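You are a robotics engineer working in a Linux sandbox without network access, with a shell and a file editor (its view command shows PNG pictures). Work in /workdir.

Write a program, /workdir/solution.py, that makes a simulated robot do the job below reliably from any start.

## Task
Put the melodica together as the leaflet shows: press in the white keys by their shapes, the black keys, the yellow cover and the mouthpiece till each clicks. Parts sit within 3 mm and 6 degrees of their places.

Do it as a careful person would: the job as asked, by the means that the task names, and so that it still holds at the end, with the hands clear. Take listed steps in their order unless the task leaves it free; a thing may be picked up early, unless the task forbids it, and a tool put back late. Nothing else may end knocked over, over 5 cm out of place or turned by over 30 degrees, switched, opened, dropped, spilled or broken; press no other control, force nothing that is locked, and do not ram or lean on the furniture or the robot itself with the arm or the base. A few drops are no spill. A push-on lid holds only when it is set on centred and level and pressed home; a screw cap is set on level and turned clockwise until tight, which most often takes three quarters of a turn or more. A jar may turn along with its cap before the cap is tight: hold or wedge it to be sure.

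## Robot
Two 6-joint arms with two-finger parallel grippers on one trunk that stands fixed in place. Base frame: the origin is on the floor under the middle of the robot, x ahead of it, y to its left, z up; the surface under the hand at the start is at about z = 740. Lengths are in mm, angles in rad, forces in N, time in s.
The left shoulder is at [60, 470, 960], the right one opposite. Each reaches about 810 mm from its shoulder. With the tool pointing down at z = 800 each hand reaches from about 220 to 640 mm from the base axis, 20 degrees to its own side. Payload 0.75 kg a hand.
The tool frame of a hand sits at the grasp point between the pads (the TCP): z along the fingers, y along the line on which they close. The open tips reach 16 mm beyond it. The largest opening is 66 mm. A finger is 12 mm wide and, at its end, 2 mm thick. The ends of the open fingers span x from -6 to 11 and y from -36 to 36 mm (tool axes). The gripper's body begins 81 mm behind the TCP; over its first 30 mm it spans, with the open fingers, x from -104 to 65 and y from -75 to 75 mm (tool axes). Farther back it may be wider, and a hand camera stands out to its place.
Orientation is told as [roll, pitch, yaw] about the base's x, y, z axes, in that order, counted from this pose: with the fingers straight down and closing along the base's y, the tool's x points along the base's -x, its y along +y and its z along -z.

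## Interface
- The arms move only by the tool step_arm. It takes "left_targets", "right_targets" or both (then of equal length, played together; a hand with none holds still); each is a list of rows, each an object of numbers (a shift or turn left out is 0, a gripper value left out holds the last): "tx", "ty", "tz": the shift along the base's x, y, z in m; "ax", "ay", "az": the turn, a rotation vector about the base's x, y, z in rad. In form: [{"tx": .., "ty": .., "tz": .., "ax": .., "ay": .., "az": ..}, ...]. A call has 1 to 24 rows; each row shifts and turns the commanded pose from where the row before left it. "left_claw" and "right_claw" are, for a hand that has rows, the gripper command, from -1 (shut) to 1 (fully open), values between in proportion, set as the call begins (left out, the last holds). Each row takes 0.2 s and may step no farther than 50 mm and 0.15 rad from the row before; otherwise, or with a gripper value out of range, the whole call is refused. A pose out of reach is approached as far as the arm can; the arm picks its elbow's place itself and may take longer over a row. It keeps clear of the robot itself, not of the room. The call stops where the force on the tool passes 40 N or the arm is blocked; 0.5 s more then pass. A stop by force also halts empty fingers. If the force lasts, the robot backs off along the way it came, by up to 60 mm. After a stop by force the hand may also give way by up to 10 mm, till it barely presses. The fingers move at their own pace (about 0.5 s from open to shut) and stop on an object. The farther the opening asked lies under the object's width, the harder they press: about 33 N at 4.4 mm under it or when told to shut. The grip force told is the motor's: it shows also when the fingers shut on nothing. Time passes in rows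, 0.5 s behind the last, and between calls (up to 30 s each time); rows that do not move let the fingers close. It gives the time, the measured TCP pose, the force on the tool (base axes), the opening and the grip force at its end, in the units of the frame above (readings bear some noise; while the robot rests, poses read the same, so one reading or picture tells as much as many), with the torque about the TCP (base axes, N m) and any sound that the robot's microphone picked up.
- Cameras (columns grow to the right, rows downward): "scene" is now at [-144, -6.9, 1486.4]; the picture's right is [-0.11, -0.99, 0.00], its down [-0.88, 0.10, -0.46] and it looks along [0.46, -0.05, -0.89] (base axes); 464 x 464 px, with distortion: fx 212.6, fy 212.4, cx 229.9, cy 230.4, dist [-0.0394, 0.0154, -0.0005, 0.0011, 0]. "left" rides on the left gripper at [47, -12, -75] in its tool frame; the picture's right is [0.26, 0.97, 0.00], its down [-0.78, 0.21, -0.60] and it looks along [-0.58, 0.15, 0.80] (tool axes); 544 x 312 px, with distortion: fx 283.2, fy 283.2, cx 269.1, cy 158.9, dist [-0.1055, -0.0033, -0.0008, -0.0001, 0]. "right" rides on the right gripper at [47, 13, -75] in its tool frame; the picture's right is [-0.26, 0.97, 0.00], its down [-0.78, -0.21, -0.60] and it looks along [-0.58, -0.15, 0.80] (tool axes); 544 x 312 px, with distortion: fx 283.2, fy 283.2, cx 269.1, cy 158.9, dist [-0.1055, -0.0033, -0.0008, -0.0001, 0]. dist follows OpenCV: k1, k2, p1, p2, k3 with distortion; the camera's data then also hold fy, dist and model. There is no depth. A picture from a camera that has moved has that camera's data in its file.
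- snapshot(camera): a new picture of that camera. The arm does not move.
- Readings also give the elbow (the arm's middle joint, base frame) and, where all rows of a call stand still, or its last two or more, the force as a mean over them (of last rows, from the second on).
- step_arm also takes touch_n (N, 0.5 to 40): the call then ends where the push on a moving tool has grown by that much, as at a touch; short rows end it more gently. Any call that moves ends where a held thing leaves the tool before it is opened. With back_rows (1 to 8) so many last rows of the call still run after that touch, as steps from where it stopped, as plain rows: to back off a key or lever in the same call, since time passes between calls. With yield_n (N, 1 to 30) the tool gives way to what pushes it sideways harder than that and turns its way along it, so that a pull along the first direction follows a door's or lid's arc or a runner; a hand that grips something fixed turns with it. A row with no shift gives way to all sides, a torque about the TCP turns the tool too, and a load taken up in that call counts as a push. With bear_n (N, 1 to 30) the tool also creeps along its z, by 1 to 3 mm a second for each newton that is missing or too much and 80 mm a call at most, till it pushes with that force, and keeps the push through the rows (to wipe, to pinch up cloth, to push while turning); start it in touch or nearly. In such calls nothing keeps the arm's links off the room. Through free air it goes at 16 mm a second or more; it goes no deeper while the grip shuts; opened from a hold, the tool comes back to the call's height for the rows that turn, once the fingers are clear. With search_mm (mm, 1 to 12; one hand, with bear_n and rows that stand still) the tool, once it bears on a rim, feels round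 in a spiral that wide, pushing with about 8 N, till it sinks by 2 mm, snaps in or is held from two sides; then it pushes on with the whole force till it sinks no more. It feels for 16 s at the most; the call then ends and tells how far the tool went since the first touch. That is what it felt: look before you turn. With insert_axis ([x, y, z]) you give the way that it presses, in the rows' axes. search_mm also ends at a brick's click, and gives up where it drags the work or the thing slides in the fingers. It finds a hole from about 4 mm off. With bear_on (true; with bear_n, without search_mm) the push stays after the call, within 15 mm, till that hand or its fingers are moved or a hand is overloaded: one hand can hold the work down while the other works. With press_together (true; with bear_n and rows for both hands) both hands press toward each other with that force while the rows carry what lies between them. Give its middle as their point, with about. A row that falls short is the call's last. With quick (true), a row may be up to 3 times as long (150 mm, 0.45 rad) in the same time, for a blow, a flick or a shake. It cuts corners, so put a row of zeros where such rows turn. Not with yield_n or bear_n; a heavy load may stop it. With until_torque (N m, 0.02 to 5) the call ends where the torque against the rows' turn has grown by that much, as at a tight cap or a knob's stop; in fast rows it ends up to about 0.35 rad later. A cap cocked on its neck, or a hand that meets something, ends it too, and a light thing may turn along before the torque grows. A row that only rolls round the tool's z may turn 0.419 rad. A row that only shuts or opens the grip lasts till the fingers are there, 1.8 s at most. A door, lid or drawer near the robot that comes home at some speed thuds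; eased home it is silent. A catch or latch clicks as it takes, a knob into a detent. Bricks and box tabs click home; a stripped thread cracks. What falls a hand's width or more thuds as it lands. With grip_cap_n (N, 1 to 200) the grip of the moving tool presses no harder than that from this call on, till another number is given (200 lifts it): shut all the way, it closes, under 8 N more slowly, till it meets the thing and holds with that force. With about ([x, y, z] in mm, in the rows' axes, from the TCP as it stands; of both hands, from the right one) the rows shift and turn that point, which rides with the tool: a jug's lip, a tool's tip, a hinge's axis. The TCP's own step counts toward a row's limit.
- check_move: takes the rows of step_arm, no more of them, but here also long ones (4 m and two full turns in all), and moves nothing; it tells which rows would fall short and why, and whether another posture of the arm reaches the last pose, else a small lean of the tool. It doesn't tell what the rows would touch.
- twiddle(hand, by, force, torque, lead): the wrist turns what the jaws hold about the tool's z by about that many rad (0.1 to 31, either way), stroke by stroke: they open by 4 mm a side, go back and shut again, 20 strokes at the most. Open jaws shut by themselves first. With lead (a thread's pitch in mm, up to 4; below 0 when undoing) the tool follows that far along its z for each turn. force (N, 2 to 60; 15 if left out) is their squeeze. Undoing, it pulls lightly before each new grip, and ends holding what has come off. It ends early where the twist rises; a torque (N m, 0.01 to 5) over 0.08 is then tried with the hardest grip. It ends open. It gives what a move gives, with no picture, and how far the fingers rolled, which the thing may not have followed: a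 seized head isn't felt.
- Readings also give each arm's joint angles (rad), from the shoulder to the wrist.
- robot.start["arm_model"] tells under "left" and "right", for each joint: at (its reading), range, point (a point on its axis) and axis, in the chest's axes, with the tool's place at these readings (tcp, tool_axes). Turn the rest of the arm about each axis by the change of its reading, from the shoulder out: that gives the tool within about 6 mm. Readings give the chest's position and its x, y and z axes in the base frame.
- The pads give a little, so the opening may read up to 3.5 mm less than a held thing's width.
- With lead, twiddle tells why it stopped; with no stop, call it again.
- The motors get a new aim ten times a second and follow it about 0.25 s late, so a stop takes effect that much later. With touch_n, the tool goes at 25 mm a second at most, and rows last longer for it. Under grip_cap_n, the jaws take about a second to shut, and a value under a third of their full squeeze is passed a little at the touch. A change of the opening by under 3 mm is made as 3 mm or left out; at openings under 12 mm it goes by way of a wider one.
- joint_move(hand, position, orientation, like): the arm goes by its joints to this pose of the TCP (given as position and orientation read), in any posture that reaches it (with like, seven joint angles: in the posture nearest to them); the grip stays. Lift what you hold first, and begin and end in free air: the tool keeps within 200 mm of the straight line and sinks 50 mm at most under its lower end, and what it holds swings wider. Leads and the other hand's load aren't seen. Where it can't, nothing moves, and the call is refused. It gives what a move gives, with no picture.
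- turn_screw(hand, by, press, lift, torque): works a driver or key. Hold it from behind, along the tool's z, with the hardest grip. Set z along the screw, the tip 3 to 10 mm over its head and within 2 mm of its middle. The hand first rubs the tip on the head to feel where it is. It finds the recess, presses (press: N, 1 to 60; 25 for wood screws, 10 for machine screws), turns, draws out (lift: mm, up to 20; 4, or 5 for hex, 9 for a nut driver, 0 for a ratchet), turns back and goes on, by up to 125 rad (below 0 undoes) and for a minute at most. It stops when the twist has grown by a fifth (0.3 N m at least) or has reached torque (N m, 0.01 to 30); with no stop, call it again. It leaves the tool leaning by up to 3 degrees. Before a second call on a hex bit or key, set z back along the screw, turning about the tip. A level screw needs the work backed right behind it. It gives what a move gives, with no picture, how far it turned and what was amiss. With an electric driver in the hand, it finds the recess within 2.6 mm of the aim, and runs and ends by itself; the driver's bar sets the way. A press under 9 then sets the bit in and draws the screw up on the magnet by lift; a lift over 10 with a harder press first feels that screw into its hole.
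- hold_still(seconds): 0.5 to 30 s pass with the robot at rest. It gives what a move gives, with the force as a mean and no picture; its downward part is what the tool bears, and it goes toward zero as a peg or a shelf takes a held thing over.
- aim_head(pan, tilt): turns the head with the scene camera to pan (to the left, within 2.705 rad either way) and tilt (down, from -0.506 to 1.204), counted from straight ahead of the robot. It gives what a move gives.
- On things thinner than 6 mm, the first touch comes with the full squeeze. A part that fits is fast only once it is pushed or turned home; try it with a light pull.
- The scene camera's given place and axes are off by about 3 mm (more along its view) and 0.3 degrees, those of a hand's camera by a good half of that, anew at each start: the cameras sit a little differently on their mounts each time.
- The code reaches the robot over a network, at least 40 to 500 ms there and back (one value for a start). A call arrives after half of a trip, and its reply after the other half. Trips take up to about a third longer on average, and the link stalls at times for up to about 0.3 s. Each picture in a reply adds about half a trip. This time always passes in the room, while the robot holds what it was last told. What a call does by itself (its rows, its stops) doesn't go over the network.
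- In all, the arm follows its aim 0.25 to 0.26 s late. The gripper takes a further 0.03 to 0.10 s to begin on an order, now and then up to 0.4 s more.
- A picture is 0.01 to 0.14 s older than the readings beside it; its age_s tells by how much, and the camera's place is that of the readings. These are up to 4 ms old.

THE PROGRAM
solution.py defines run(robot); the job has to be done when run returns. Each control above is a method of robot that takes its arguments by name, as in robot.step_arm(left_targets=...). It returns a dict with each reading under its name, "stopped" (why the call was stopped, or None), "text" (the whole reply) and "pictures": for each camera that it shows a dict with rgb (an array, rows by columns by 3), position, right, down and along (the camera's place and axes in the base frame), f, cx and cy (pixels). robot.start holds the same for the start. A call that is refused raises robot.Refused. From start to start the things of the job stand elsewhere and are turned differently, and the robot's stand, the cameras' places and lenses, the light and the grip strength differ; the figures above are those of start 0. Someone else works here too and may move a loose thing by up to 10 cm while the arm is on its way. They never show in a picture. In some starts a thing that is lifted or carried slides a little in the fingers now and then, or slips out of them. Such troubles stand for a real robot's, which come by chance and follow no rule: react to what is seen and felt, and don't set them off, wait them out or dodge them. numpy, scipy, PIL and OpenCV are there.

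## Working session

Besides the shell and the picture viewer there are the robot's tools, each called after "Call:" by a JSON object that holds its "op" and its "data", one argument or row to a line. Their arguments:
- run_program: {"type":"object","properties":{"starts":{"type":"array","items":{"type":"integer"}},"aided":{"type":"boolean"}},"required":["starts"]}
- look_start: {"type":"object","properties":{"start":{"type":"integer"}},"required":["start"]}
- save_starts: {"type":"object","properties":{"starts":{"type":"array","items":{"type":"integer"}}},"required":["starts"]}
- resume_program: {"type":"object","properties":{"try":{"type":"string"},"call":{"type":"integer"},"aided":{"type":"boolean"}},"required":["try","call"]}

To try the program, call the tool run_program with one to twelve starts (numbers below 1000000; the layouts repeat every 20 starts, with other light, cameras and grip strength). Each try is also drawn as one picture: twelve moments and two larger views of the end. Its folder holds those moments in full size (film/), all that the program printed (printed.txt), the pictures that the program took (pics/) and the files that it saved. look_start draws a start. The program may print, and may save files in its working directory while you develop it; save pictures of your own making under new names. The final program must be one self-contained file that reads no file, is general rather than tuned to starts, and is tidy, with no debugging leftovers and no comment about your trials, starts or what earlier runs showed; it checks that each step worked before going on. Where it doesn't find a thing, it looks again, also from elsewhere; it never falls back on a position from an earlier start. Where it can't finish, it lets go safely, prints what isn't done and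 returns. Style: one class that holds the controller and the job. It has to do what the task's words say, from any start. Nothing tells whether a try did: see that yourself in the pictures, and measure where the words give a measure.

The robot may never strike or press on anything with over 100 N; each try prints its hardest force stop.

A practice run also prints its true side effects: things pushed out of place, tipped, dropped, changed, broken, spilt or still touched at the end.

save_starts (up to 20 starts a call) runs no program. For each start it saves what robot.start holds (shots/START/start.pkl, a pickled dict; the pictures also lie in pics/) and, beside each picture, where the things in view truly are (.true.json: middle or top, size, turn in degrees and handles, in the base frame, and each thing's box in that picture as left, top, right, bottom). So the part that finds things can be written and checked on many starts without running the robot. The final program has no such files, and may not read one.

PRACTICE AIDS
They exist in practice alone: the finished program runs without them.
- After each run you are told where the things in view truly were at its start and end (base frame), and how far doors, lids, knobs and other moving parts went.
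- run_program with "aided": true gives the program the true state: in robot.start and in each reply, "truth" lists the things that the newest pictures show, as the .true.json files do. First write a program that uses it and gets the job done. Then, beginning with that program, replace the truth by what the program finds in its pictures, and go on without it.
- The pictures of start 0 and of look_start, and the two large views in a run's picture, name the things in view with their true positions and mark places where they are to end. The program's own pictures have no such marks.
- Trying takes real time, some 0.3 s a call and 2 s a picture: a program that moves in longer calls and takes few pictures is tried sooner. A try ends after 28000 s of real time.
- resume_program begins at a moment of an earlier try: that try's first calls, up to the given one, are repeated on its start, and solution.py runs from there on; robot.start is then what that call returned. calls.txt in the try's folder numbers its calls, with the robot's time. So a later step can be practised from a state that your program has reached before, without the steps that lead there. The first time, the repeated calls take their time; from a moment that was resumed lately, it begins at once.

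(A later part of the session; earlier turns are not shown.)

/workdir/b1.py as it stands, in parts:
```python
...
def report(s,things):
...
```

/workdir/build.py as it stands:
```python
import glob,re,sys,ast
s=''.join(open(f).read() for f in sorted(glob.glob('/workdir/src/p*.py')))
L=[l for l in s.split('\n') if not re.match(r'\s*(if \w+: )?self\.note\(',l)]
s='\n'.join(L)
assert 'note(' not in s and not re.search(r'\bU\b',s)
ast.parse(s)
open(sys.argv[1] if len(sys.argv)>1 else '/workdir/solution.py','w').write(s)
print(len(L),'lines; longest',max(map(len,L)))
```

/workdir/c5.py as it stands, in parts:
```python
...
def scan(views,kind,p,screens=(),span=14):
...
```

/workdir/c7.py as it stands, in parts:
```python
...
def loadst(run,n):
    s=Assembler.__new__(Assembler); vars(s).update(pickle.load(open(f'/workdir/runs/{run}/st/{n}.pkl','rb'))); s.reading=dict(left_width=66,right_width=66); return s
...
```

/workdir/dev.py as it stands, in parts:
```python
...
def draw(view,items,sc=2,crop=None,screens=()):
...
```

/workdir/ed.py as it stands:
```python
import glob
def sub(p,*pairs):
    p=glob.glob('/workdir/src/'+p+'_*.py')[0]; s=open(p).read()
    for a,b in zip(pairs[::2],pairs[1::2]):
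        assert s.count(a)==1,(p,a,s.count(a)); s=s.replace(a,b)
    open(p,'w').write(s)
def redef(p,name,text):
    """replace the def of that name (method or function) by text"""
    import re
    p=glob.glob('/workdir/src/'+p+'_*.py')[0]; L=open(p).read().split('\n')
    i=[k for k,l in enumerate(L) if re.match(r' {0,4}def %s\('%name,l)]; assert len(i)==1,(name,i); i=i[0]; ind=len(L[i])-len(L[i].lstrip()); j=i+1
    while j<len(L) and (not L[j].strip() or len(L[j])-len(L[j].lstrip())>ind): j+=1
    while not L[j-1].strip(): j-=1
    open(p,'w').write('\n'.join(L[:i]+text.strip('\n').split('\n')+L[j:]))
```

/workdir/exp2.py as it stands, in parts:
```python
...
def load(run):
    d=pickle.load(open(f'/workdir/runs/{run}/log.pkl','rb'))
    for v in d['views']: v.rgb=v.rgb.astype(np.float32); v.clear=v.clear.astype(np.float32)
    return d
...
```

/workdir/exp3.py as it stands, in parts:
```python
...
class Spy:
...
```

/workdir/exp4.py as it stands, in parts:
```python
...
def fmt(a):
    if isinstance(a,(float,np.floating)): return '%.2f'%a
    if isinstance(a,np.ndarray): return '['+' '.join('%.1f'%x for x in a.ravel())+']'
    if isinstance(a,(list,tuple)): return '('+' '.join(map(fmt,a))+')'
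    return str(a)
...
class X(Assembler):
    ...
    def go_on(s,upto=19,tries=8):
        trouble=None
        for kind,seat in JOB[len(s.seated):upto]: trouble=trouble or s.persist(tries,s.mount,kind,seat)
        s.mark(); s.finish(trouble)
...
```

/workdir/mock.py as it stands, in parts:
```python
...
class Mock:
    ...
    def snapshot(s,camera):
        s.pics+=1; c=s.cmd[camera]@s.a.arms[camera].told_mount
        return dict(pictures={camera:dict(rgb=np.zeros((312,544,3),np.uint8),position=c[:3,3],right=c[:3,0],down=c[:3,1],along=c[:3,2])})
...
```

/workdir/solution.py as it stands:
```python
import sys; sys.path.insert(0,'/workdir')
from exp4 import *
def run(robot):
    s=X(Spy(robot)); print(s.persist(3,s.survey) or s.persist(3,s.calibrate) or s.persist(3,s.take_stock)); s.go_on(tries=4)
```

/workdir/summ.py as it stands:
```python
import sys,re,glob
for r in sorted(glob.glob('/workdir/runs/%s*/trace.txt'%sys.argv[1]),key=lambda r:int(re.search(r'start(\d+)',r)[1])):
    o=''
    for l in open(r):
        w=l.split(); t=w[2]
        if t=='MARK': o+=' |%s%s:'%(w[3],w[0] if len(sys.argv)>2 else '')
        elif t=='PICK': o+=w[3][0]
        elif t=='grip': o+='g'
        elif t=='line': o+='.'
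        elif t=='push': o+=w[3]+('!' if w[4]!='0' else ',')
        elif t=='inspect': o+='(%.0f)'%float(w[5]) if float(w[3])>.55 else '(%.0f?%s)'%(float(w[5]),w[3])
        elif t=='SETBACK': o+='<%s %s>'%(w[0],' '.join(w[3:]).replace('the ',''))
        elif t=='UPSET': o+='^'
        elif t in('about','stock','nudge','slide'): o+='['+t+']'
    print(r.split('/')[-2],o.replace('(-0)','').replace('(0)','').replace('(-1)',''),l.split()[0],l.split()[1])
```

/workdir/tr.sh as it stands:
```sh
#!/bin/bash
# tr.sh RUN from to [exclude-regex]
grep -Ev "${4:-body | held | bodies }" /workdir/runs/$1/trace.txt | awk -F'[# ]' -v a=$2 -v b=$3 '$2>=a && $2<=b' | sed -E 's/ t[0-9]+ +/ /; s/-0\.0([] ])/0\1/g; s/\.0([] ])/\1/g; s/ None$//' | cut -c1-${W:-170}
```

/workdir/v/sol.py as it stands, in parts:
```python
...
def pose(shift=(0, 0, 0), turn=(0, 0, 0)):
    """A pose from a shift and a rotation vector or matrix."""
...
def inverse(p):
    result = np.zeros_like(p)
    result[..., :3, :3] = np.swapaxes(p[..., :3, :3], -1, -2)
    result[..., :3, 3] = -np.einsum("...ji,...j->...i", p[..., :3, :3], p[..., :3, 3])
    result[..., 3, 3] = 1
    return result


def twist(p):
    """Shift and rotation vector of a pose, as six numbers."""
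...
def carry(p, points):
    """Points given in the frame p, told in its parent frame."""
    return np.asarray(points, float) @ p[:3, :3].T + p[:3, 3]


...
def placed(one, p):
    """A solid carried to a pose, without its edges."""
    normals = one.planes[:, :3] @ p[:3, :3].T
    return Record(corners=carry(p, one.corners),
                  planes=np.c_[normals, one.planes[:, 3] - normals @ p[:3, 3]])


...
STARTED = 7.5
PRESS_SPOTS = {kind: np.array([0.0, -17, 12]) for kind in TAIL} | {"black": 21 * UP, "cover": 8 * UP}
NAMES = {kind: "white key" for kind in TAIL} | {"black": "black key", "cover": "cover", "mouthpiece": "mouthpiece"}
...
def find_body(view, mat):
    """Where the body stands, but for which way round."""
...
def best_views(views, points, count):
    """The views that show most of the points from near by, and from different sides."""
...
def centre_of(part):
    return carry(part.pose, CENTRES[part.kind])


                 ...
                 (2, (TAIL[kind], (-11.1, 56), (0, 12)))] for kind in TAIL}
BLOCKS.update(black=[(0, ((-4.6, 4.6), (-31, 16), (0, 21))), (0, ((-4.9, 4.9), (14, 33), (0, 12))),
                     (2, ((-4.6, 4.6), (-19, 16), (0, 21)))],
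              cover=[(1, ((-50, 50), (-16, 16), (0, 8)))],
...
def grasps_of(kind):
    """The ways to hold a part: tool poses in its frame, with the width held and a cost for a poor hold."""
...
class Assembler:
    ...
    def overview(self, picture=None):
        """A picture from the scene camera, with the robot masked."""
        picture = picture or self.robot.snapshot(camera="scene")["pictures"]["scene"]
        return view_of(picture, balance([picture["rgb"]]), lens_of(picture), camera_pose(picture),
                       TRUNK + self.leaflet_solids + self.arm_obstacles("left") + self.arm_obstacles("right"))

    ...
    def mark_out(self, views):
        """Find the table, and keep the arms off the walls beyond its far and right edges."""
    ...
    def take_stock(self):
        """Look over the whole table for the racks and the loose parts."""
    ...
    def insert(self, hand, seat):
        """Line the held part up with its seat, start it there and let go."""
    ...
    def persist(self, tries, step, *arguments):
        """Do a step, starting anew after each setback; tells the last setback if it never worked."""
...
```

```bash
cd /workdir; cat b1.py; cat c7.py | head -12; ls runs/*/scan.pkl; python - <<'EOF'
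from ed import *
sub('p4g','black=[(0, ((-4.6, 4.6), (-31, 16), (0, 21))), (0, ((-4.9, 4.9), (14, 33), (0, 12))),\n                     (2, ((-4.6, 4.6), (-19, 16), (0, 21)))]',
 'black=[(0, ((-4.5, 4.5), (-31, 15.4), (0, 20.6))), (0, ((-4.5, 4.5), (14, 32.7), (0, 11.8))),\n                     (2, ((-4.5, 4.5), (-19, 15.4), (0, 20.6)))]')
sub('p2','"black": 21 * UP','"black": 20.6 * UP')
EOF
python - <<'EOF'
from exp4 import *
for k in SHAPES: print(k,len(grasps_of(k).cost), collections.Counter(grasps_of(k).width.round(1).tolist()))
d=pickle.load(open('runs/027_start0/scan.pkl','rb')); print(d['things'][0]); print(sorted(set(t['name'] for t in d['things'])))
EOF
```

```text
from exp3 import *
def report(s,things):
    T=[t for t in things if t['name'].endswith(('key','cover','mouthpiece'))]; out=[]; B=np.array([t['centre'] for t in T])
    C=np.array([carry(p.pose,(SHAPES[p.kind].corners.min(0)+SHAPES[p.kind].corners.max(0))/2) for p in s.parts]); d,i=cKDTree(B).query(C); g=d<11
    R=Rotation.align_vectors(B[i[g]]-B[i[g]].mean(0),C[g]-C[g].mean(0))[0]; C=R.apply(C-C[g].mean(0))+B[i[g]].mean(0); d,i=cKDTree(B).query(C)
    for p,c,e,j in zip(s.parts,C,d,i):
        tilt=np.arccos(p.pose[2,2])/DEG; t=T[j]
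        if (e<40 and (e>3.5 or abs(tilt-t['tilt'])>5)) or p.share<.65 or (p.kind=='cover' and tilt>3): out.append('   %s %s sh %.2f n %d d %.1f tilt %.0f/%d'%(p.kind,c.round(),p.share,p.count,e,tilt,t['tilt']))
    out+=['   MISSED %s'%[t['name'],t['centre'],t['tilt']] for j,t in enumerate(T) if j not in i[d<40]]
    return out
for k in sys.argv[1:]:
    d=pickle.load(open(glob.glob(f'runs/*_start{k}/scan.pkl')[-1],'rb')); s=Assembler.__new__(Assembler); vars(s).update(d['state']); t=time.process_time(); s.mat=find_mat([d['over']],740)
    s.make_out(d['views']); print(k,'cpu %.0f'%(time.process_time()-t),''.join(sorted(p.kind[0] for p in s.parts)),[round(float(r.share),2) for r in s.racks],[t['yaw'] for t in d['things'] if t['name'].endswith('cover')]); print(*report(s,d['things']),sep='\n')
    pickle.dump((s.parts,s.racks),open(f'v/found{k}.pkl','wb'))
from exp4 import *
def loadst(run,n):
    s=Assembler.__new__(Assembler); vars(s).update(pickle.load(open(f'/workdir/runs/{run}/st/{n}.pkl','rb'))); s.reading=dict(left_width=66,right_width=66); return s
if __name__=='__main__':
  for run,n in zip(sys.argv[1::2],sys.argv[2::2]):
    s=loadst(run,n); print(run,'body',fmt(s.body[:3,3]),[fmt(r.pose[:2,3]) for r in s.racks])
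    for p in s.parts:
        print(p.kind,fmt(centre_of(p)),'up',fmt(p.pose[2,:3]),'len',fmt(p.pose[:3,1]),'%.2f'%p.share,[(len(h.cost),fmt(h.cost.min(initial=99))) for h in (s.picks(hand,p) for hand in HANDS)])
runs/020_start10/scan.pkl
runs/020_start11/scan.pkl
runs/020_start14/scan.pkl
runs/020_start15/scan.pkl
runs/020_start17/scan.pkl
runs/020_start18/scan.pkl
runs/020_start2/scan.pkl
runs/020_start5/scan.pkl
runs/020_start6/scan.pkl
runs/020_start9/scan.pkl
runs/021_start0/scan.pkl
runs/021_start4/scan.pkl
runs/027_start0/scan.pkl
runs/027_start1/scan.pkl
runs/027_start3/scan.pkl
runs/027_start7/scan.pkl
L 5053 Counter({12.0: 1862, 14.8: 1681, 20.3: 1510})
M 4474 Counter({9.4: 1684, 20.3: 1510, 12.0: 1280})
R 5053 Counter({12.0: 1862, 14.8: 1681, 20.3: 1510})
black 2206 Counter({9.0: 1956, 20.6: 250})
cover 796 Counter({32: 796})
mouthpiece 3528 Counter({16: 2628, 20: 900})
{'name': 'melodica body', 'centre': [430.0, -65.0, 758.0], 'size': [270.0, 133.0, 37.0], 'yaw': -94.0, 'tilt': 0, 'foot_top_z': [740.0, 776.0]}
['black melodica key', 'melodica body', 'white melodica key']
```

```bash
cd /workdir; cat > d1.py <<'EOF'
from exp4 import *
exec(open('b1.py').read().split('for k in sys')[0])
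class Y(Assembler):
    def note(s,*a,**k): pass
def scan(f):
    d=pickle.load(open(f,'rb')); s=Y.__new__(Y); vars(s).update(d['state']); s.reading=dict(left_width=66,right_width=66); s.stands={}
    if 'over' in d: s.mark_out([d['over']]); s.leaflet_solids=[placed(LEAFLET,s.leaflet)]; s.fixtures+=s.leaflet_solids
    s.sweep=lambda hand:[v for v in d['views'] if v.hand==hand]
    return s,d
if __name__=='__main__':
  for f in sys.argv[1:]:
    s,d=scan(f); t=time.process_time(); s.take_stock()
    print(f,'cpu %.0f'%(time.process_time()-t),''.join(sorted(p.kind[0] for p in s.parts)),[round(float(r.share),2) for r in s.racks],'min share %.2f'%min(p.share for p in s.parts))
    if '020' in f: print(*report(s,d['things']),sep='\n',end='')
EOF
(python d1.py runs/020_start{10,11,14,15,17,18,2,5}/scan.pkl > /tmp/o1 2>&1 &  python d1.py runs/020_start{6,9}/scan.pkl runs/021_start4/scan.pkl runs/027*/scan.pkl > /tmp/o2 2>&1; wait); cat /tmp/o1 /tmp/o2
```

```text
runs/020_start10/scan.pkl cpu 15 LLLMMMMRRRbbbbbbbcm [0.66, 0.83] min share 0.71
   black [366. 300. 749.] sh 0.78 n 477 d 0.9 tilt 80/90runs/020_start11/scan.pkl cpu 15 LLLMMMMRRRbbbbbbbcm [0.63, 0.85] min share 0.78
runs/020_start14/scan.pkl cpu 15 LLMMMMRRRbbbbbbbcm [0.61, 0.84] min share 0.84
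   MISSED ['white melodica key', [305.0, -468.0, 758.0], 0]
   MISSED ['white melodica key', [313.0, -497.0, 758.0], 0]runs/020_start15/scan.pkl cpu 12 LLLMMMMRRRbbbbbbbcm [0.63, 0.76] min share 0.84
runs/020_start17/scan.pkl cpu 20 LLLMMMMRRRbbbbbbbcm [0.62, 0.86] min share 0.75
runs/020_start18/scan.pkl cpu 16 LLLMMMMRRRbbbbbbbcm [0.62, 0.82] min share 0.71
runs/020_start2/scan.pkl cpu 17 LLLMMMMRRRbbbbbbbcm [0.64, 0.83] min share 0.74
runs/020_start5/scan.pkl cpu 18 LLLLMMMMRRRbbbbbbbcm [0.59, 0.83] min share 0.62
   L [617. -51. 747.] sh 0.62 n 707 d 231.8 tilt 2/0runs/020_start6/scan.pkl cpu 18 LLLMMMMRRRbbbbbbbcm [0.67, 0.82] min share 0.77
runs/020_start9/scan.pkl cpu 13 LLLMMMMRRRbbbbbbbcm [0.66, 0.9] min share 0.82
runs/021_start4/scan.pkl cpu 33 LLLMMMMMRRRRbbbbbbbbbbbbbbcm [0.52, 0.86] min share 0.59
runs/027_start0/scan.pkl cpu 14 LLLMMMMRRRbbbbbbbcm [0.64, 0.83] min share 0.81
runs/027_start1/scan.pkl cpu 14 LLLMMMMRRRbbbbbbbcm [0.55, 0.83] min share 0.75
runs/027_start3/scan.pkl cpu 17 LLLMMMMRRRbbbbbbbcm [0.6, 0.85] min share 0.71
runs/027_start7/scan.pkl cpu 22 LLLMMMMRRRbbbbbbbbcm [0.63, 0.77] min share 0.59
```

```bash
cd /workdir; cat > d2.py <<'EOF'
from exp4 import *
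from c7 import loadst
from PIL import Image
def loadpic(f):
    j=json.load(open(f[:-4]+'.json')); j['rgb']=np.array(Image.open(f).convert('RGB')); return j
for run in ('027_start1','027_start3','027_start0','027_start7'):
    fs=sorted(glob.glob(f'runs/{run}/pics/*scene.png')); ns=sorted(int(os.path.basename(x)[:-4]) for x in glob.glob(f'runs/{run}/st/*.pkl')); s=loadst(run,ns[-1])
    for h in HANDS: s.arms[h].q=REST[h]; s.arms[h].held=None
    for f in fs[1:]:
        p=find_body(s.overview(loadpic(f)),s.mat); print(f,None if p is None else fmt(twist(inverse(s.body)@p)*U))
EOF
ls runs/027_start1/pics | grep scene; cat runs/027_start1/pics/$(ls runs/027_start1/pics | grep scene.json | head -1) | head -c 600; python d2.py
```

```text
000_scene.json
000_scene.png
001_scene.json
001_scene.png
004_scene.json
004_scene.png
1096_scene.json
1096_scene.png
1097_scene.json
1097_scene.png
1098_scene.json
1098_scene.png
{"position": [-144.0, 1.0, 1486.0], "right": [0.0165, -0.9999, 0.0], "down": [-0.8916, -0.0147, -0.4525], "along": [0.4524, 0.0075, -0.8918], "f": 190.2, "cx": 229.9, "cy": 230.4, "fy": 190.0, "dist": [-0.0394, 0.0154, -0.0005, 0.0011, 0], "model": "radial", "age_s": 0.028}runs/027_start1/pics/001_scene.png [1.2 17.8 0.0 0.0 0.0 179.1]
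runs/027_start1/pics/004_scene.png [1.2 20.9 0.0 0.0 0.0 177.7]
runs/027_start1/pics/1096_scene.png [-1.9 -19.5 0.0 0.0 0.0 179.1]
runs/027_start1/pics/1097_scene.png [-1.8 -19.4 0.0 0.0 0.0 179.1]
runs/027_start1/pics/1098_scene.png [-2.1 -19.4 0.0 0.0 0.0 179.1]
runs/027_start3/pics/001_scene.png [-9.7 19.7 0.6 -0.1 -0.0 -179.7]
runs/027_start3/pics/005_scene.png [-9.9 19.6 0.6 -0.1 -0.0 -179.7]
runs/027_start0/pics/001_scene.png [-16.0 26.4 -0.2 0.1 0.0 179.5]
runs/027_start0/pics/004_scene.png [-16.1 26.4 -0.2 0.1 0.0 179.5]
runs/027_start7/pics/001_scene.png [-6.3 33.2 -0.1 0.0 0.0 179.4]
runs/027_start7/pics/004_scene.png [-6.5 32.5 -0.1 0.0 0.0 178.0]
```

```bash
cd /workdir; cat > d3.py <<'EOF'
from d1 import *
for f in sys.argv[1:]:
    s,d=scan(f); s.take_stock(); print(f,len(s.seated),len(d['views']),d['n'],fmt(s.body[:3,3]),[fmt(r.pose[:2,3]) for r in s.racks],[fmt(a.gain*100) for a in s.arms.values()])
    for p in s.parts:
        if p.share<.8: print('  ',p.kind,fmt(centre_of(p)),'%.2f'%p.share,p.count,fmt(p.pose[2,:3]))
    bad=sorted(s.parts,key=lambda p:p.share)[:6]
    ims=[draw(best_views(d['views'],carry(p.pose,SHAPES[p.kind].corners),1)[0],[(SHAPES[p.kind],p.pose)],2,(330,260)) for p in bad]
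    cv2.imwrite('v/a.png',np.vstack([np.hstack(ims[:3]),np.hstack(ims[3:])]))
EOF
python d3.py runs/020_start5/scan.pkl runs/027_start7/scan.pkl runs/021_start4/scan.pkl
```

```text
runs/020_start5/scan.pkl 0 32 116 [418.0 67.3 740.4] ['[411.1 -333.9]', '[588.8 342.5]'] ['[92.7 91.8 91.0]', '[88.7 88.5 86.3]']
   cover [283.3 -30.4 762.1] 0.76 666 [-0.0 -0.0 1.0]
   L [610.9 -52.7 752.2] 0.62 707 [-0.0 0.0 1.0]
runs/027_start7/scan.pkl 0 30 115 [502.6 -25.0 740.1] ['[501.2 -415.7]', '[607.1 239.4]'] ['[104.1 103.4 108.6]', '[87.9 89.8 93.5]']
   R [573.9 -374.8 763.4] 0.80 532 [0.0 0.0 1.0]
   black [272.3 -502.3 761.4] 0.59 325 [0.5 -0.1 0.9]
runs/021_start4/scan.pkl 0 31 118 [403.8 -98.2 740.0] ['[360.0 -423.1]', '[463.2 269.8]'] ['[85.0 88.5 88.6]', '[79.7 87.2 91.8]']
   cover [246.6 -27.2 762.8] 0.74 739 [0.0 -0.0 1.0]
   black [419.6 277.3 767.4] 0.71 297 [-0.0 0.0 -1.0]
   black [810.0 -107.2 757.8] 0.78 107 [-0.5 -0.1 0.9]
   black [806.8 -193.8 763.6] 0.76 104 [-0.5 -0.1 0.9]
   black [802.1 -631.1 754.6] 0.72 135 [-0.6 -0.2 0.8]
   M [529.8 -201.7 760.0] 0.60 294 [-1.0 0.0 -0.1]
   black [801.4 84.5 766.9] 0.73 95 [-0.6 -0.1 0.8]
   R [825.3 255.8 751.7] 0.61 186 [-1.0 0.0 0.0]
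   black [808.4 -248.0 758.9] 0.59 131 [-0.5 -0.0 0.9]
   black [815.8 -374.1 743.4] 0.67 330 [-0.5 0.0 0.8]
   black [809.3 133.9 757.6] 0.64 121 [0.7 -0.6 -0.4]
```

View /workdir/v/a.png

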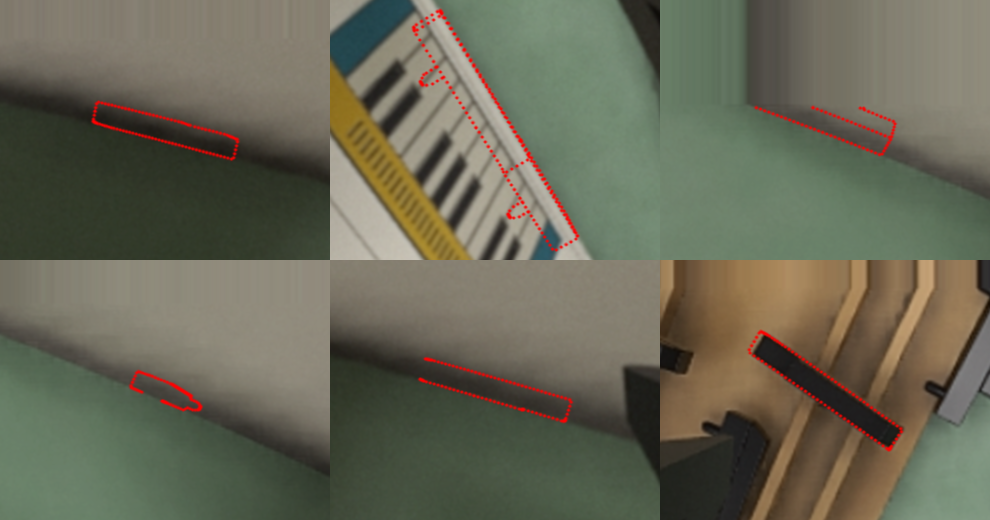

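```bash
cd /workdir; python - <<'EOF'
from ed import *
redef('p7','doubt_costs','''
    def doubt_costs(self, part, holds):
        """A part that was poorly seen, is one too many or has been missed costs more, and is tried in other ways."""
        needed = sum(kind == part.kind for kind, _ in JOB[len(self.seated):])
        surplus = sum(other.kind == part.kind and other.merit > part.merit for other in self.parts) >= needed
        return (60 * max(0.7 - part.share, 0) + 15 * surplus + 4 * part.failures
                + 3 * min(part.failures, 1) * self.dice.random(len(holds.cost)))
''')
EOF
cat >> exp4.py <<'EOF'
def verdict(s):
    T=s.robot.snapshot(camera='scene').get('truth')
    if not T or not s.seated: return
    pickle.dump(T,open('end.pkl','wb'))
    T=[t for t in T if t['name'].endswith(('key','cover','mouthpiece'))]; B=np.array([t['centre'] for t in T])
    C=np.array([carry(s.body@p.pose,(SHAPES[p.kind].corners.min(0)+SHAPES[p.kind].corners.max(0))/2) for p in s.seated]); i=cKDTree(B).query(C)[1]
    E=(B[i]-C)@s.body[:3,:3]; E-=np.median(E,0)
    print('END',' '.join('%s%.0f,%.0f,%.0f/%d'%(p.kind[0],*e,T[j]['tilt']) for p,e,j in zip(s.seated,E,i) if abs(e).max()>1.3 or T[j]['tilt']>0 or p.kind in STANDS))
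EOF
cat > full.py <<'EOF'
import sys; sys.path.insert(0,'/workdir')
from exp4 import *
def run(robot):
    s=X(Spy(robot)); t=s.persist(3,s.survey) or s.persist(3,s.calibrate) or s.persist(3,s.take_stock)
    if t: print(t); return
    s.go_on(tries=5); verdict(s)
EOF
cp full.py solution.py
```

```text
(no output)
```

Call:
{"op": "run_program", "data": {
  "starts": [0,7,11,15],
  "aided": true
}}

```text
start 0: the program ran to its end; ended at 1523 s after 1190 calls; force stops 1, the hardest at 40 N; side effects: none; picture: runs/028_start0/film.png
truly, at the start (base frame, mm): melodica body middle [430.0, -65.0, 758.0], turned -94.0 degrees; white melodica key middle [348.0, -378.0, 758.0], turned -90.0 degrees; white melodica key middle [348.0, -243.0, 758.0], turned -90.0 degrees; white melodica key middle [488.0, -333.0, 758.0], turned -90.0 degrees; white melodica key middle [373.0, -497.0, 750.0], turned 67.0 degrees; white melodica key middle [348.0, -288.0, 758.0], turned -90.0 degrees; white melodica key middle [488.0, -378.0, 758.0], turned -90.0 degrees; white melodica key middle [488.0, -243.0, 758.0], turned -90.0 degrees; white melodica key middle [348.0, -333.0, 758.0], turned -90.0 degrees; white melodica key middle [505.0, -489.0, 753.0], turned 12.0 degrees; white melodica key middle [488.0, -288.0, 758.0], turned -90.0 degrees; black melodica key middle [612.0, 443.0, 748.0], turned 76.0 degrees; black melodica key middle [567.0, 380.0, 762.0], turned -58.0 degrees; black melodica key middle [288.0, 209.0, 745.0], turned 2.0 degrees; black melodica key middle [531.0, 143.0, 745.0], turned 113.0 degrees; black melodica key middle [703.0, 405.0, 749.0], turned 40.0 degrees
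truly, at the end (base frame, mm): melodica body middle [443.0, -57.0, 758.0], turned -94.0 degrees; white melodica key middle [431.0, -110.0, 765.0], turned -94.0 degrees; white melodica key middle [441.0, 18.0, 766.0], turned -94.0 degrees; white melodica key middle [433.0, -89.0, 766.0], turned -94.0 degrees; white melodica key middle [442.0, 40.0, 765.0], turned -94.0 degrees; white melodica key middle [434.0, -68.0, 766.0], turned -94.0 degrees; white melodica key middle [436.0, -46.0, 766.0], turned -94.0 degrees; white melodica key middle [439.0, -3.0, 765.0], turned -94.0 degrees; white melodica key middle [438.0, -25.0, 765.0], turned -94.0 degrees; white melodica key middle [429.0, -132.0, 766.0], turned -94.0 degrees; white melodica key middle [428.0, -153.0, 765.0], turned -94.0 degrees; black melodica key middle [458.0, -59.0, 770.0], turned -94.0 degrees; black melodica key middle [464.0, 27.0, 770.0], turned -94.0 degrees; black melodica key middle [460.0, -37.0, 770.0], turned -94.0 degrees; black melodica key middle [456.0, -80.0, 770.0], turned -94.0 degrees; black melodica key middle [452.0, -144.0, 770.0], turned -94.0 degrees
All parts are in place.
END b-21,-0,-0/0 b21,0,0/0 c0,-33,-6/0 m55,11,5/0

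start 7: the program ran to its end; ended at 1774 s after 1174 calls; force stops 1, the hardest at 40 N; side effects: none; picture: runs/028_start7/film.png
truly, at the start (base frame, mm): melodica body middle [503.0, -32.0, 758.0], turned -92.0 degrees; white melodica key middle [422.0, -462.0, 758.0], turned -94.0 degrees; white melodica key middle [429.0, -313.0, 758.0], turned 91.0 degrees; white melodica key middle [565.0, -428.0, 758.0], turned -94.0 degrees; white melodica key middle [419.0, -507.0, 758.0], turned -94.0 degrees; white melodica key middle [428.0, -373.0, 758.0], turned -94.0 degrees; white melodica key middle [561.0, -472.0, 758.0], turned -94.0 degrees; white melodica key middle [571.0, -338.0, 758.0], turned -94.0 degrees; white melodica key middle [425.0, -418.0, 758.0], turned -94.0 degrees; white melodica key middle [469.0, -587.0, 750.0], turned 70.0 degrees; white melodica key middle [568.0, -383.0, 758.0], turned -94.0 degrees; black melodica key middle [389.0, 338.0, 745.0], turned 83.0 degrees; black melodica key middle [505.0, 254.0, 748.0], turned 179.0 degrees; black melodica key middle [562.0, 209.0, 763.0], turned -91.0 degrees; black melodica key middle [561.0, 164.0, 763.0], turned -91.0 degrees; black melodica key middle [545.0, 407.0, 745.0], turned -75.0 degrees
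truly, at the end (base frame, mm): melodica body middle [509.0, -14.0, 758.0], turned -90.0 degrees; white melodica key middle [502.0, 83.0, 765.0], turned -90.0 degrees; white melodica key middle [501.0, -3.0, 766.0], turned -90.0 degrees; white melodica key middle [501.0, 40.0, 766.0], turned -90.0 degrees; white melodica key middle [501.0, 19.0, 766.0], turned -90.0 degrees; white melodica key middle [501.0, 62.0, 766.0], turned -90.0 degrees; white melodica key middle [500.0, -89.0, 766.0], turned -90.0 degrees; white melodica key middle [500.0, -110.0, 765.0], turned -90.0 degrees; white melodica key middle [500.0, -67.0, 766.0], turned -90.0 degrees; white melodica key middle [501.0, -24.0, 765.0], turned -90.0 degrees; white melodica key middle [501.0, -46.0, 765.0], turned -90.0 degrees; black melodica key middle [524.0, -35.0, 770.0], turned -90.0 degrees; black melodica key middle [524.0, 8.0, 770.0], turned -90.0 degrees; black melodica key middle [524.0, 51.0, 770.0], turned -90.0 degrees; black melodica key middle [525.0, 72.0, 770.0], turned -90.0 degrees; black melodica key middle [524.0, -14.0, 770.0], turned -90.0 degrees
All parts are in place.
END L0,2,-1/0 L-0,-1,0/0 M0,-2,0/0 R-0,-2,-1/0 b1,2,0/0 b-11,-24,-4/0 b-11,-25,-4/0 c0,-33,-6/0 m55,14,5/0

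start 11: the program ran to its end; ended at 1442 s after 1070 calls; force stops 1, the hardest at 40 N; side effects: none; picture: runs/028_start11/film.png
truly, at the start (base frame, mm): melodica body middle [414.0, -108.0, 758.0], turned 90.0 degrees; white melodica key middle [348.0, -478.0, 758.0], turned -90.0 degrees; white melodica key middle [240.0, -331.0, 750.0], turned -174.0 degrees; white melodica key middle [537.0, -427.0, 756.0], turned -93.0 degrees; white melodica key middle [388.0, -620.0, 750.0], turned 130.0 degrees; white melodica key middle [348.0, -388.0, 758.0], turned -90.0 degrees; white melodica key middle [488.0, -478.0, 758.0], turned -90.0 degrees; white melodica key middle [422.0, -290.0, 750.0], turned -91.0 degrees; white melodica key middle [348.0, -433.0, 758.0], turned -90.0 degrees; white melodica key middle [488.0, -523.0, 758.0], turned -90.0 degrees; white melodica key middle [488.0, -388.0, 758.0], turned -90.0 degrees; black melodica key middle [387.0, 328.0, 748.0], turned 178.0 degrees; black melodica key middle [314.0, 242.0, 745.0], turned 98.0 degrees; black melodica key middle [433.0, 204.0, 763.0], turned -92.0 degrees; black melodica key middle [407.0, 147.0, 761.0], turned 104.0 degrees; black melodica key middle [525.0, 364.0, 745.0], turned -51.0 degrees
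truly, at the end (base frame, mm): melodica body middle [418.0, -114.0, 758.0], turned 89.0 degrees; white melodica key middle [426.0, -60.0, 765.0], turned 89.0 degrees; white melodica key middle [426.0, -38.0, 766.0], turned 89.0 degrees; white melodica key middle [426.0, -81.0, 765.0], turned 89.0 degrees; white melodica key middle [423.0, -210.0, 765.0], turned 89.0 degrees; white melodica key middle [425.0, -103.0, 766.0], turned 89.0 degrees; white melodica key middle [424.0, -189.0, 766.0], turned 89.0 degrees; white melodica key middle [427.0, -17.0, 765.0], turned 89.0 degrees; white melodica key middle [425.0, -146.0, 765.0], turned 89.0 degrees; white melodica key middle [425.0, -124.0, 766.0], turned 89.0 degrees; white melodica key middle [424.0, -167.0, 766.0], turned 89.0 degrees; black melodica key middle [403.0, -113.0, 770.0], turned 89.0 degrees; black melodica key middle [402.0, -135.0, 770.0], turned 89.0 degrees; black melodica key middle [401.0, -178.0, 770.0], turned 89.0 degrees; black melodica key middle [401.0, -199.0, 770.0], turned 89.0 degrees; black melodica key middle [403.0, -92.0, 770.0], turned 89.0 degrees
All parts are in place.
END b-11,-23,-5/0 b-10,-22,-4/0 c0,-34,-6/0 m56,12,5/0

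start 15: the program ran to its end; ended at 1632 s after 1078 calls; force stops 1, the hardest at 40 N; side effects: none; picture: runs/028_start15/film.png
truly, at the start (base frame, mm): melodica body middle [414.0, 70.0, 758.0], turned -96.0 degrees; white melodica key middle [331.0, -352.0, 758.0], turned -91.0 degrees; white melodica key middle [346.0, -178.0, 750.0], turned -100.0 degrees; white melodica key middle [472.0, -310.0, 758.0], turned -91.0 degrees; white melodica key middle [329.0, -397.0, 758.0], turned -91.0 degrees; white melodica key middle [333.0, -262.0, 758.0], turned -91.0 degrees; white melodica key middle [470.0, -355.0, 758.0], turned -91.0 degrees; white melodica key middle [474.0, -221.0, 758.0], turned -91.0 degrees; white melodica key middle [332.0, -307.0, 758.0], turned -91.0 degrees; white melodica key middle [476.0, -481.0, 750.0], turned -85.0 degrees; white melodica key middle [473.0, -266.0, 758.0], turned -91.0 degrees; black melodica key middle [199.0, 276.0, 745.0], turned -19.0 degrees; black melodica key middle [385.0, 339.0, 763.0], turned -90.0 degrees; black melodica key middle [385.0, 294.0, 763.0], turned -90.0 degrees; black melodica key middle [385.0, 249.0, 763.0], turned -90.0 degrees; black melodica key middle [504.0, 444.0, 745.0], turned -35.0 degrees
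truly, at the end (base frame, mm): melodica body middle [435.0, 78.0, 758.0], turned -95.0 degrees; white melodica key middle [422.0, 25.0, 766.0], turned -95.0 degrees; white melodica key middle [434.0, 153.0, 766.0], turned -95.0 degrees; white melodica key middle [418.0, -18.0, 765.0], turned -95.0 degrees; white melodica key middle [436.0, 175.0, 766.0], turned -95.0 degrees; white melodica key middle [426.0, 68.0, 766.0], turned -95.0 degrees; white melodica key middle [420.0, 4.0, 766.0], turned -95.0 degrees; white melodica key middle [432.0, 132.0, 766.0], turned -95.0 degrees; white melodica key middle [430.0, 111.0, 766.0], turned -95.0 degrees; white melodica key middle [428.0, 89.0, 766.0], turned -95.0 degrees; white melodica key middle [425.0, 46.0, 765.0], turned -95.0 degrees; black melodica key middle [444.0, 12.0, 770.0], turned -95.0 degrees; black melodica key middle [450.0, 76.0, 771.0], turned -95.0 degrees; black melodica key middle [456.0, 141.0, 770.0], turned -95.0 degrees; black melodica key middle [458.0, 162.0, 770.0], turned -95.0 degrees; black melodica key middle [449.0, 55.0, 770.0], turned -95.0 degrees
All parts are in place.
END b22,0,1/1 b0,0,1/1 b-21,0,-0/0 c0,-33,-5/1 m55,11,6/0
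```

```bash
cd /workdir; python summ.py 028; grep -h -B3 -A3 "UPSET" runs/028*/trace.txt | grep -v "bod\| held " | cut -c1-170
```

```text
028_start0 [stock] |0:Lg..7,12,12,(7)12! |1:Mg..7,12! |2:Rg..7,12! |3:Lg...............7,12,(6)12! |4:Mg......7,12! |5:Mg.......7,12! |6:Rg...7,12! |7:Lg.......7,12,(6)12! |8:Mggg..12! |9:Rg..12,(6)12! |10:bg...7,(5)12! |11:bg..7,(4)12!(1) |12:bgg..........7,(5)12! |13:bgg..7,(5)12! |14:bgg..7,(3)12! |15:[nudge]g[about]bgg......7,(5)12! |16:[nudge]g[about]bgg...7,12,(4)12! |17:cg....7,12,.....7,12,........7,.......7,<#1084 part did not find its seat> |17:...7,12,.7,......12,17!(2) |18:[slide]mg..7,12,7,12,^17,^23! |19: #1187 t1514
028_start7 [stock] |0:Lgg..........7,12,....12,17,(6)12! |1:Mgg..12! |2:Rgg..7,(4)12!(1) |3:Lgg.......7,12,(6)12,17! |4:Mg.....7,12! |5:Mg..7,12! |6:Rg....7,12!(1) |7:Lg...7,12,(5)12,17! |8:Mg.7,12! |9:Rg..7,12,12,(6)12! |10:bg..12,(1)12! |11:bg..7,12,(2)12!(2) |12:bgg..7,(5)12! |13:bgg..7,(5)12! |14:[slide]bgg.........7,12,(2)12! |15:bgg..7,(5)12! |16:[nudge]g<#929 fingers missed part> |16:[about][nudge]g[about]bgg..7,(4)12! |17:cg...7,.....7,12,17,......7,...7,(2)12,17!(2) |18:mg..7,12,7,12,^17,^23,^30,(2)g7,12! |19: #1171 t1766
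028_start11 [stock] |0:Lg..7,(5)12! |1:Mg..7,12! |2:Rg...7,12! |3:Lg..7,(5)12! |4:Mg..7,12! |5:[slide]Mg..7,12! |6:Rg....7,12! |7:Lg....7,12,(5)12! |8:[slide]Mg...7,12! |9:Rgg........7,(6)12! |10:bgg..7,(4)12! |11:bgg..7,(4)12! |12:bgg..12,17! |13:bgg..7,(4)12!(1) |14:bgg........7,12! |15:bgg....7,12,17,(2)12! |16:[nudge]g[about]bgg...7,12!(1) |17:[slide]cg..12,17!(1) |18:[slide]<#1011 body was not made out> |18:mgg.7,12,7,12,^17! |19: #1067 t1432
028_start15 [stock] |0:Lgg..7,12,(6)12! |1:Mgg....7,12! |2:Rgg..7,12! |3:Lgg..7,12,(6)12! |4:Mgg..7,12! |5:Mgg...7,12! |6:[slide]Rg..7,12! |7:Lg.7,12,12,(7)12! |8:Mg..12! |9:Rg..12,(5)12! |10:bg........7,12!(2) |11:bg.....7,12! |12:bg..7,(5)12! |13:bg..7,12!(1) |14:bgg..7,(3)12!(1) |15:[nudge]g[about]bgg...7,12! |16:[stock]bg..7,(4)12! |17:cg......7,12,12!(1) |18:[slide]mg..7,12,7,12,^17! |19: #1075 t1624
#1175 t1496   off (4.00 0.97) [-4.0 0.6 -0.4 -0.3 -2.5 0.1]
#1176 t1498 push 7 0 [0.1 1.4 -0.0] [-0.9 1.4 0.2] None
#1177 t1501 push 12 0 [-0.8 4.0 -0.5] [-1.2 1.5 -0.5] None
#1178 t1503 UPSET stopped in row 6 (right hand): the force on the tool passed its limit at 40 N (the readings are from after the stop); the commanded pose is now the meas
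#1178 t1503 push 17 0 [-1.2 8.1 -0.5] [-2.2 6.2 -0.0] stopped in row 6 (right hand): the force on the tool passed its limit at 40 N (the readings are from after the stop)
#1179 t1504 UPSET stopped in row 6 (left hand): the arm was blocked; the commanded pose is now the measured one
#1179 t1504 push 23 1 [4.1 12.6 0.3] [-4.3 6.7 -0.1] stopped in row 6 (left hand): the arm was blocked; the commanded pose is now the measured one
--
#1057 t1415   off (5.50 1.57) [-5.5 1.0 -1.0 0.2 -0.0 -1.2]
#1058 t1418 push 7 0 [-0.5 -0.9 -0.1] [-1.6 -0.6 -0.4] None
#1059 t1420 push 12 0 [-1.3 -1.9 -0.1] [-2.4 -1.9 -0.1] None
#1060 t1422 UPSET stopped in row 6 (left hand): the force on the tool passed its limit at 40 N (the readings are from after the stop); the commanded pose is now the measu
#1060 t1422 push 17 1 [-0.7 -1.2 -0.3] [-6.3 -2.3 0.6] stopped in row 6 (left hand): the force on the tool passed its limit at 40 N (the readings are from after the stop)
--
#1065 t1604   off (4.12 0.69) [-4.1 0.2 0.5 0.4 -0.3 0.5]
#1066 t1608 push 7 0 [-1.1 1.3 -0.5] [-1.8 0.8 0.6] None
#1067 t1611 push 12 0 [-2.5 2.3 0.1] [-3.0 -0.5 -2.2] None
#1068 t1612 UPSET stopped in row 6 (right hand): the force on the tool passed its limit at 40 N (the readings are from after the stop); the commanded pose is now the meas
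#1068 t1612 push 17 1 [-2.3 6.8 0.1] [-7.1 2.2 -2.0] stopped in row 6 (right hand): the force on the tool passed its limit at 40 N (the readings are from after the stop);
--
#1136 t1706   off (3.98 0.86) [-4.0 0.4 0.1 -0.2 -2.8 -0.8]
#1137 t1710 push 7 0 [-1.0 0.6 -0.4] [-0.9 1.4 0.3] None
#1138 t1712 push 12 0 [-1.4 1.3 -0.6] [-1.5 3.8 0.7] None
#1139 t1714 UPSET stopped in row 6 (left hand): the arm was blocked; the commanded pose is now the measured one
#1139 t1714 push 17 0 [-2.3 1.0 0.0] [-3.9 7.8 1.3] stopped in row 6 (left hand): the arm was blocked; the commanded pose is now the measured one
#1140 t1716 UPSET stopped in row 6 (right hand): the force on the tool passed its limit at 40 N (the readings are from after the stop); the commanded pose is now the meas
#1140 t1716 push 23 0 [-3.2 1.9 0.1] [-4.9 7.7 0.3] stopped in row 6 (right hand): the force on the tool passed its limit at 40 N (the readings are from after the stop); 
#1141 t1718 UPSET stopped in row 5 (left hand): the arm was blocked; the commanded pose is now the measured one
#1141 t1718 push 30 0 [-4.0 2.6 0.2] [-6.7 7.3 0.7] stopped in row 5 (left hand): the arm was blocked; the commanded pose is now the measured one
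```

View /workdir/runs/028_start15/film.png

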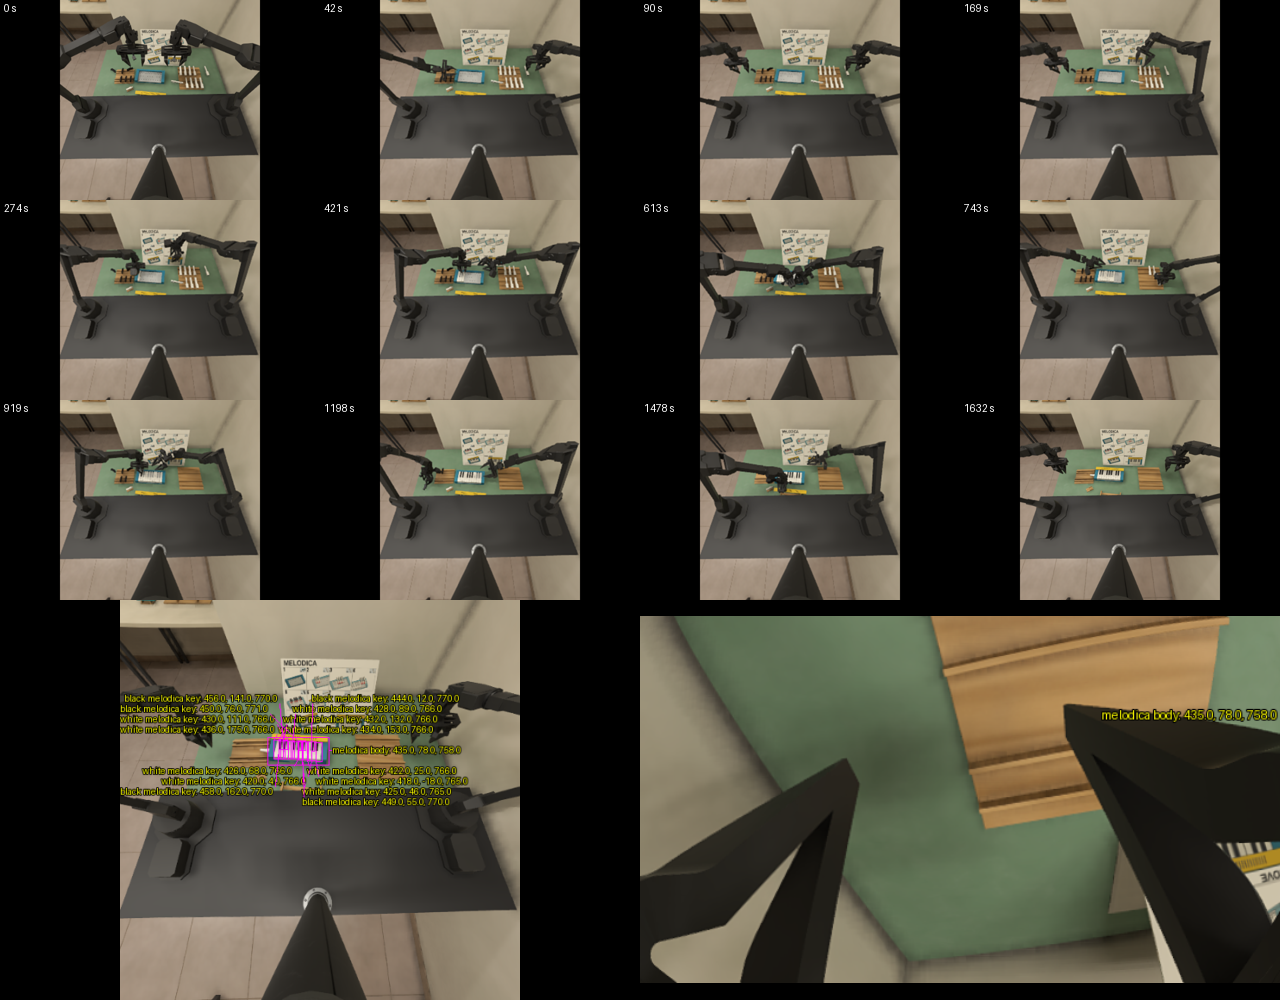

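```bash
cd /workdir; python summ.py 028 x | grep -o "|1[78]#[0-9]*" | tr '\n' ' '; echo; ./tr.sh 028_start0 990 1135 "body |bodies " | cut -c1-120
```

```text
|17#1007 |17#1085 |18#1121 |17#1026 |18#1104 |17#943 |18#992 |18#1011 |17#978 |18#1014 
#990 push 12 0 [-0.8 0.5 -6.8]
#992 held right 0.85 60 8.90 [-0.1 0 0.1 0 -1.8 0.1]
#992 off (4.42 0.36) [0.4 -0.1 3.7 1.6 0.1 0]
#996 inspect 0.84 91 4.28 0.23 [0.2 0 3.6 1.6 0 -0.1]
#1002 push 12 1 [2.3 -1.5 -3.9]
#1007 inspect 0.82 98 0.12 0.32 [0.1 0.2 -0.1 0.5 0 -0.2]
#1007 MARK 17 cpu 134.58
#1007 PICK cover right [270.3 2.8 760.3] [0 0 1] 4.43 ([43 0 3.3] [0 0 -1])
#1011 take right 0.71 147 8.43 [1.9 -1.6 0.7 0.3 -1.2 -0.2]
#1014 take right 0.85 300 8.77 [1.2 -0.4 -1 1.8 -0.3 0]
#1018 grip [0.1 0.1 -0.2 0.1 -0.1 0.2] 31.80 32
#1020 held right 0.96 113 1.16 [0 0.3 0.4 0.1 0.1 0]
#1020 CHAIN right 1.13 ([43.1 0.3 3.9] [0 0 -1])
#1024 held right 0.87 272 9.65 [-0.5 -0.1 0.3 0.4 -0.2 0]
#1024 off (29.54 1.88) [-0.7 1.2 28.8 0.4 0.4 0.2]
#1027 held right 0.85 273 9.68 [0.1 -0.1 0 0.2 0.1 0.1]
#1027 off (17.73 0.83) [0.5 -0.7 17.4 0.2 0.2 0]
#1027 line 17.73 0.83 12.23
#1028 line 11.95 0.95 7.50
#1031 held right 0.86 275 8.85 [-0.2 0 0 0.3 0.2 0]
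#1031 off (9.20 1.90) [-1.6 0.8 9.1 0.4 0.1 0.1]
#1031 line 9.20 1.90 14.50
#1032 line 12.42 0.82 7.50
#1035 held right 0.86 276 10.51 [-0.2 0 0 0.3 0.4 0]
#1035 off (9.11 1.13) [-1 0.1 9.1 0.5 0 0.2]
#1036 push 7 0 [-0.2 0.2 0]
#1037 push 12 0 [0.9 -1.3 -0.2]
#1039 held right 0.82 275 9.69 [-0.4 0 -0.3 0.2 0.1 0]
#1039 off (9.67 1.33) [-0.1 -1 9.5 0.7 -0.1 0.2]
#1039 line 9.67 1.33 14.50
#1040 line 12.11 1.92 14.50
#1041 line 15.40 1.20 14.50
#1042 line 15.27 0.79 9.77
#1045 held right 0.86 276 9.50 [0.6 0 0.2 0.3 0 0]
#1045 off (12.46 0.73) [0.6 0.1 12 0.5 0.2 0.1]
#1045 line 12.46 0.73 7.50
#1048 held right 0.83 272 9.53 [-0.5 0 -0.1 0.2 -0.1 0]
#1048 off (9.07 0.55) [-0.1 -0.4 9 0.1 0 0.1]
#1049 push 7 0 [1.6 -0.8 -3.3]
#1050 push 12 0 [1.6 -1.3 -5.1]
#1052 held right 0.77 259 8.50 [-0.2 0 -1 0.2 -2.1 0]
#1052 off (10.11 1.30) [0.5 -0.5 6.2 0 1.9 0.4]
#1052 line 10.11 1.30 14.50
#1053 line 11.51 4.40 14.50
#1054 line 14.78 2.18 14.50
#1055 line 15.39 0.88 9.89
#1058 held right 0.80 259 8.82 [0.2 0 0.1 0.1 -0.1 0]
#1058 off (12.04 2.40) [-1 1.5 11.1 0.3 0.4 0.3]
#1058 line 12.04 2.40 14.50
#1059 line 13.71 1.67 14.50
#1060 line 14.24 1.24 14.50
#1061 line 14.25 0.97 8.75
#1064 held right 0.84 254 9.25 [-0.2 0 0.1 0.2 0 0]
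#1064 off (9.88 0.44) [0.1 0.2 9.4 0.3 0.2 0.1]
#1065 push 7 0 [1.7 -0.8 -4.7]
#1067 held right 0.81 252 7.76 [-0.6 0.1 -0.4 0.4 -1.3 0.1]
#1067 off (8.89 0.78) [0.3 0.6 6.4 0.3 1.2 -0.1]
#1067 line 8.89 0.78 7.50
#1070 held right 0.79 247 8.14 [0.3 0 -0.1 0.1 0 0]
#1070 off (9.92 2.41) [-0.1 1.4 8.7 0.2 0.6 -0.5]
#1070 line 9.92 2.41 14.50
#1071 line 14.01 1.71 14.50
#1072 line 14.99 1.58 14.50
#1073 line 15.38 1.18 14.50
#1074 line 14.90 1.04 9.40
#1077 held right 0.75 245 8.00 [0 0 0 0 0 0]
#1077 off (11.81 0.63) [-0.1 -0.4 11.5 0 0.1 -0.1]
#1077 line 11.81 0.63 7.50
#1080 held right 0.78 248 8.83 [0.2 0 0.1 0.1 0 0]
#1080 off (10.07 0.72) [-0.5 -0.1 9.5 0.1 0.3 0.2]
#1081 push 7 0 [1.5 -0.7 -5.3]
#1083 held right 0.78 247 6.95 [-0.3 0 -0.2 0 -1.9 0.1]
#1083 off (10.01 1.13) [0.6 -0.3 5.9 0 2 0.3]
#1084 SETBACK the part did not find its seat
#1085 MARK 17 cpu 147.52
#1085 CHAIN right 3.01 ([44.7 0 2.8] [0.1 -0.1 -1])
#1089 held right 0.90 262 11.54 [0.2 -0.1 0.3 -0.7 0 -0.1]
#1089 off (29.68 2.08) [0.1 1.4 29.2 -0.7 0.2 0.3]
#1092 held right 0.90 259 10.70 [0.1 0 0 0.3 0.1 0]
#1092 off (18.56 2.74) [0.8 2.4 18.5 0.3 0 -0.1]
#1092 line 18.56 2.74 14.50
#1093 line 14.82 1.42 14.50
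#1094 line 15.50 0.42 10.00
#1097 held right 0.84 259 10.16 [0.4 0 0 0.6 0.1 0]
#1097 off (9.92 0.55) [0.1 -0.4 9.6 0.6 0.2 -0.1]
#1098 push 7 0 [-0.1 0.3 -0.4]
#1099 push 12 0 [0.3 -0.4 -2.8]
#1101 held right 0.86 230 7.60 [0.2 0 -0.4 0.2 2.2 0.1]
#1101 off (9.39 1.01) [0.8 -0.2 5.4 0.8 -1.9 -0.1]
#1101 line 9.39 1.01 7.50
#1104 held right 0.88 266 9.40 [-0.1 0 -0.2 0.2 0.3 0]
#1104 off (8.13 0.81) [-0.1 0.7 8.1 0.3 0 0]
#1105 push 7 0 [1.1 -1 -3.6]
#1107 held right 0.86 232 11.01 [-0.1 0 -0.2 0.3 -1.4 -0.1]
#1107 off (8.15 1.38) [1.1 0.2 5.8 0.3 1.1 0.4]
#1107 line 8.15 1.38 14.50
#1108 line 14.49 1.43 14.50
#1109 line 17.14 2.31 14.50
#1110 line 14.13 1.13 14.50
#1111 line 13.85 1.51 14.50
#1112 line 14.63 1.08 9.13
#1115 held right 0.89 233 10.34 [0 0 0 0.3 0.2 0]
#1115 off (6.29 1.04) [0.7 0.3 6 0.2 -0.1 0.2]
#1116 push 12 0 [0.7 -0.8 -3.6]
#1117 push 17 1 [0.2 -0.3 -6.1]
#1121 inspect 0.88 306 2.21 0.17 [0 0.1 1.5 -0.2 -0.3 0]
#1121 MARK 18 cpu 153.58
#1131 slide right [-8.2 24.2 -0.2 0 0 1.4] [-8.6 22.9 -0.2 0 0 1.4] 8.20 9.00
```

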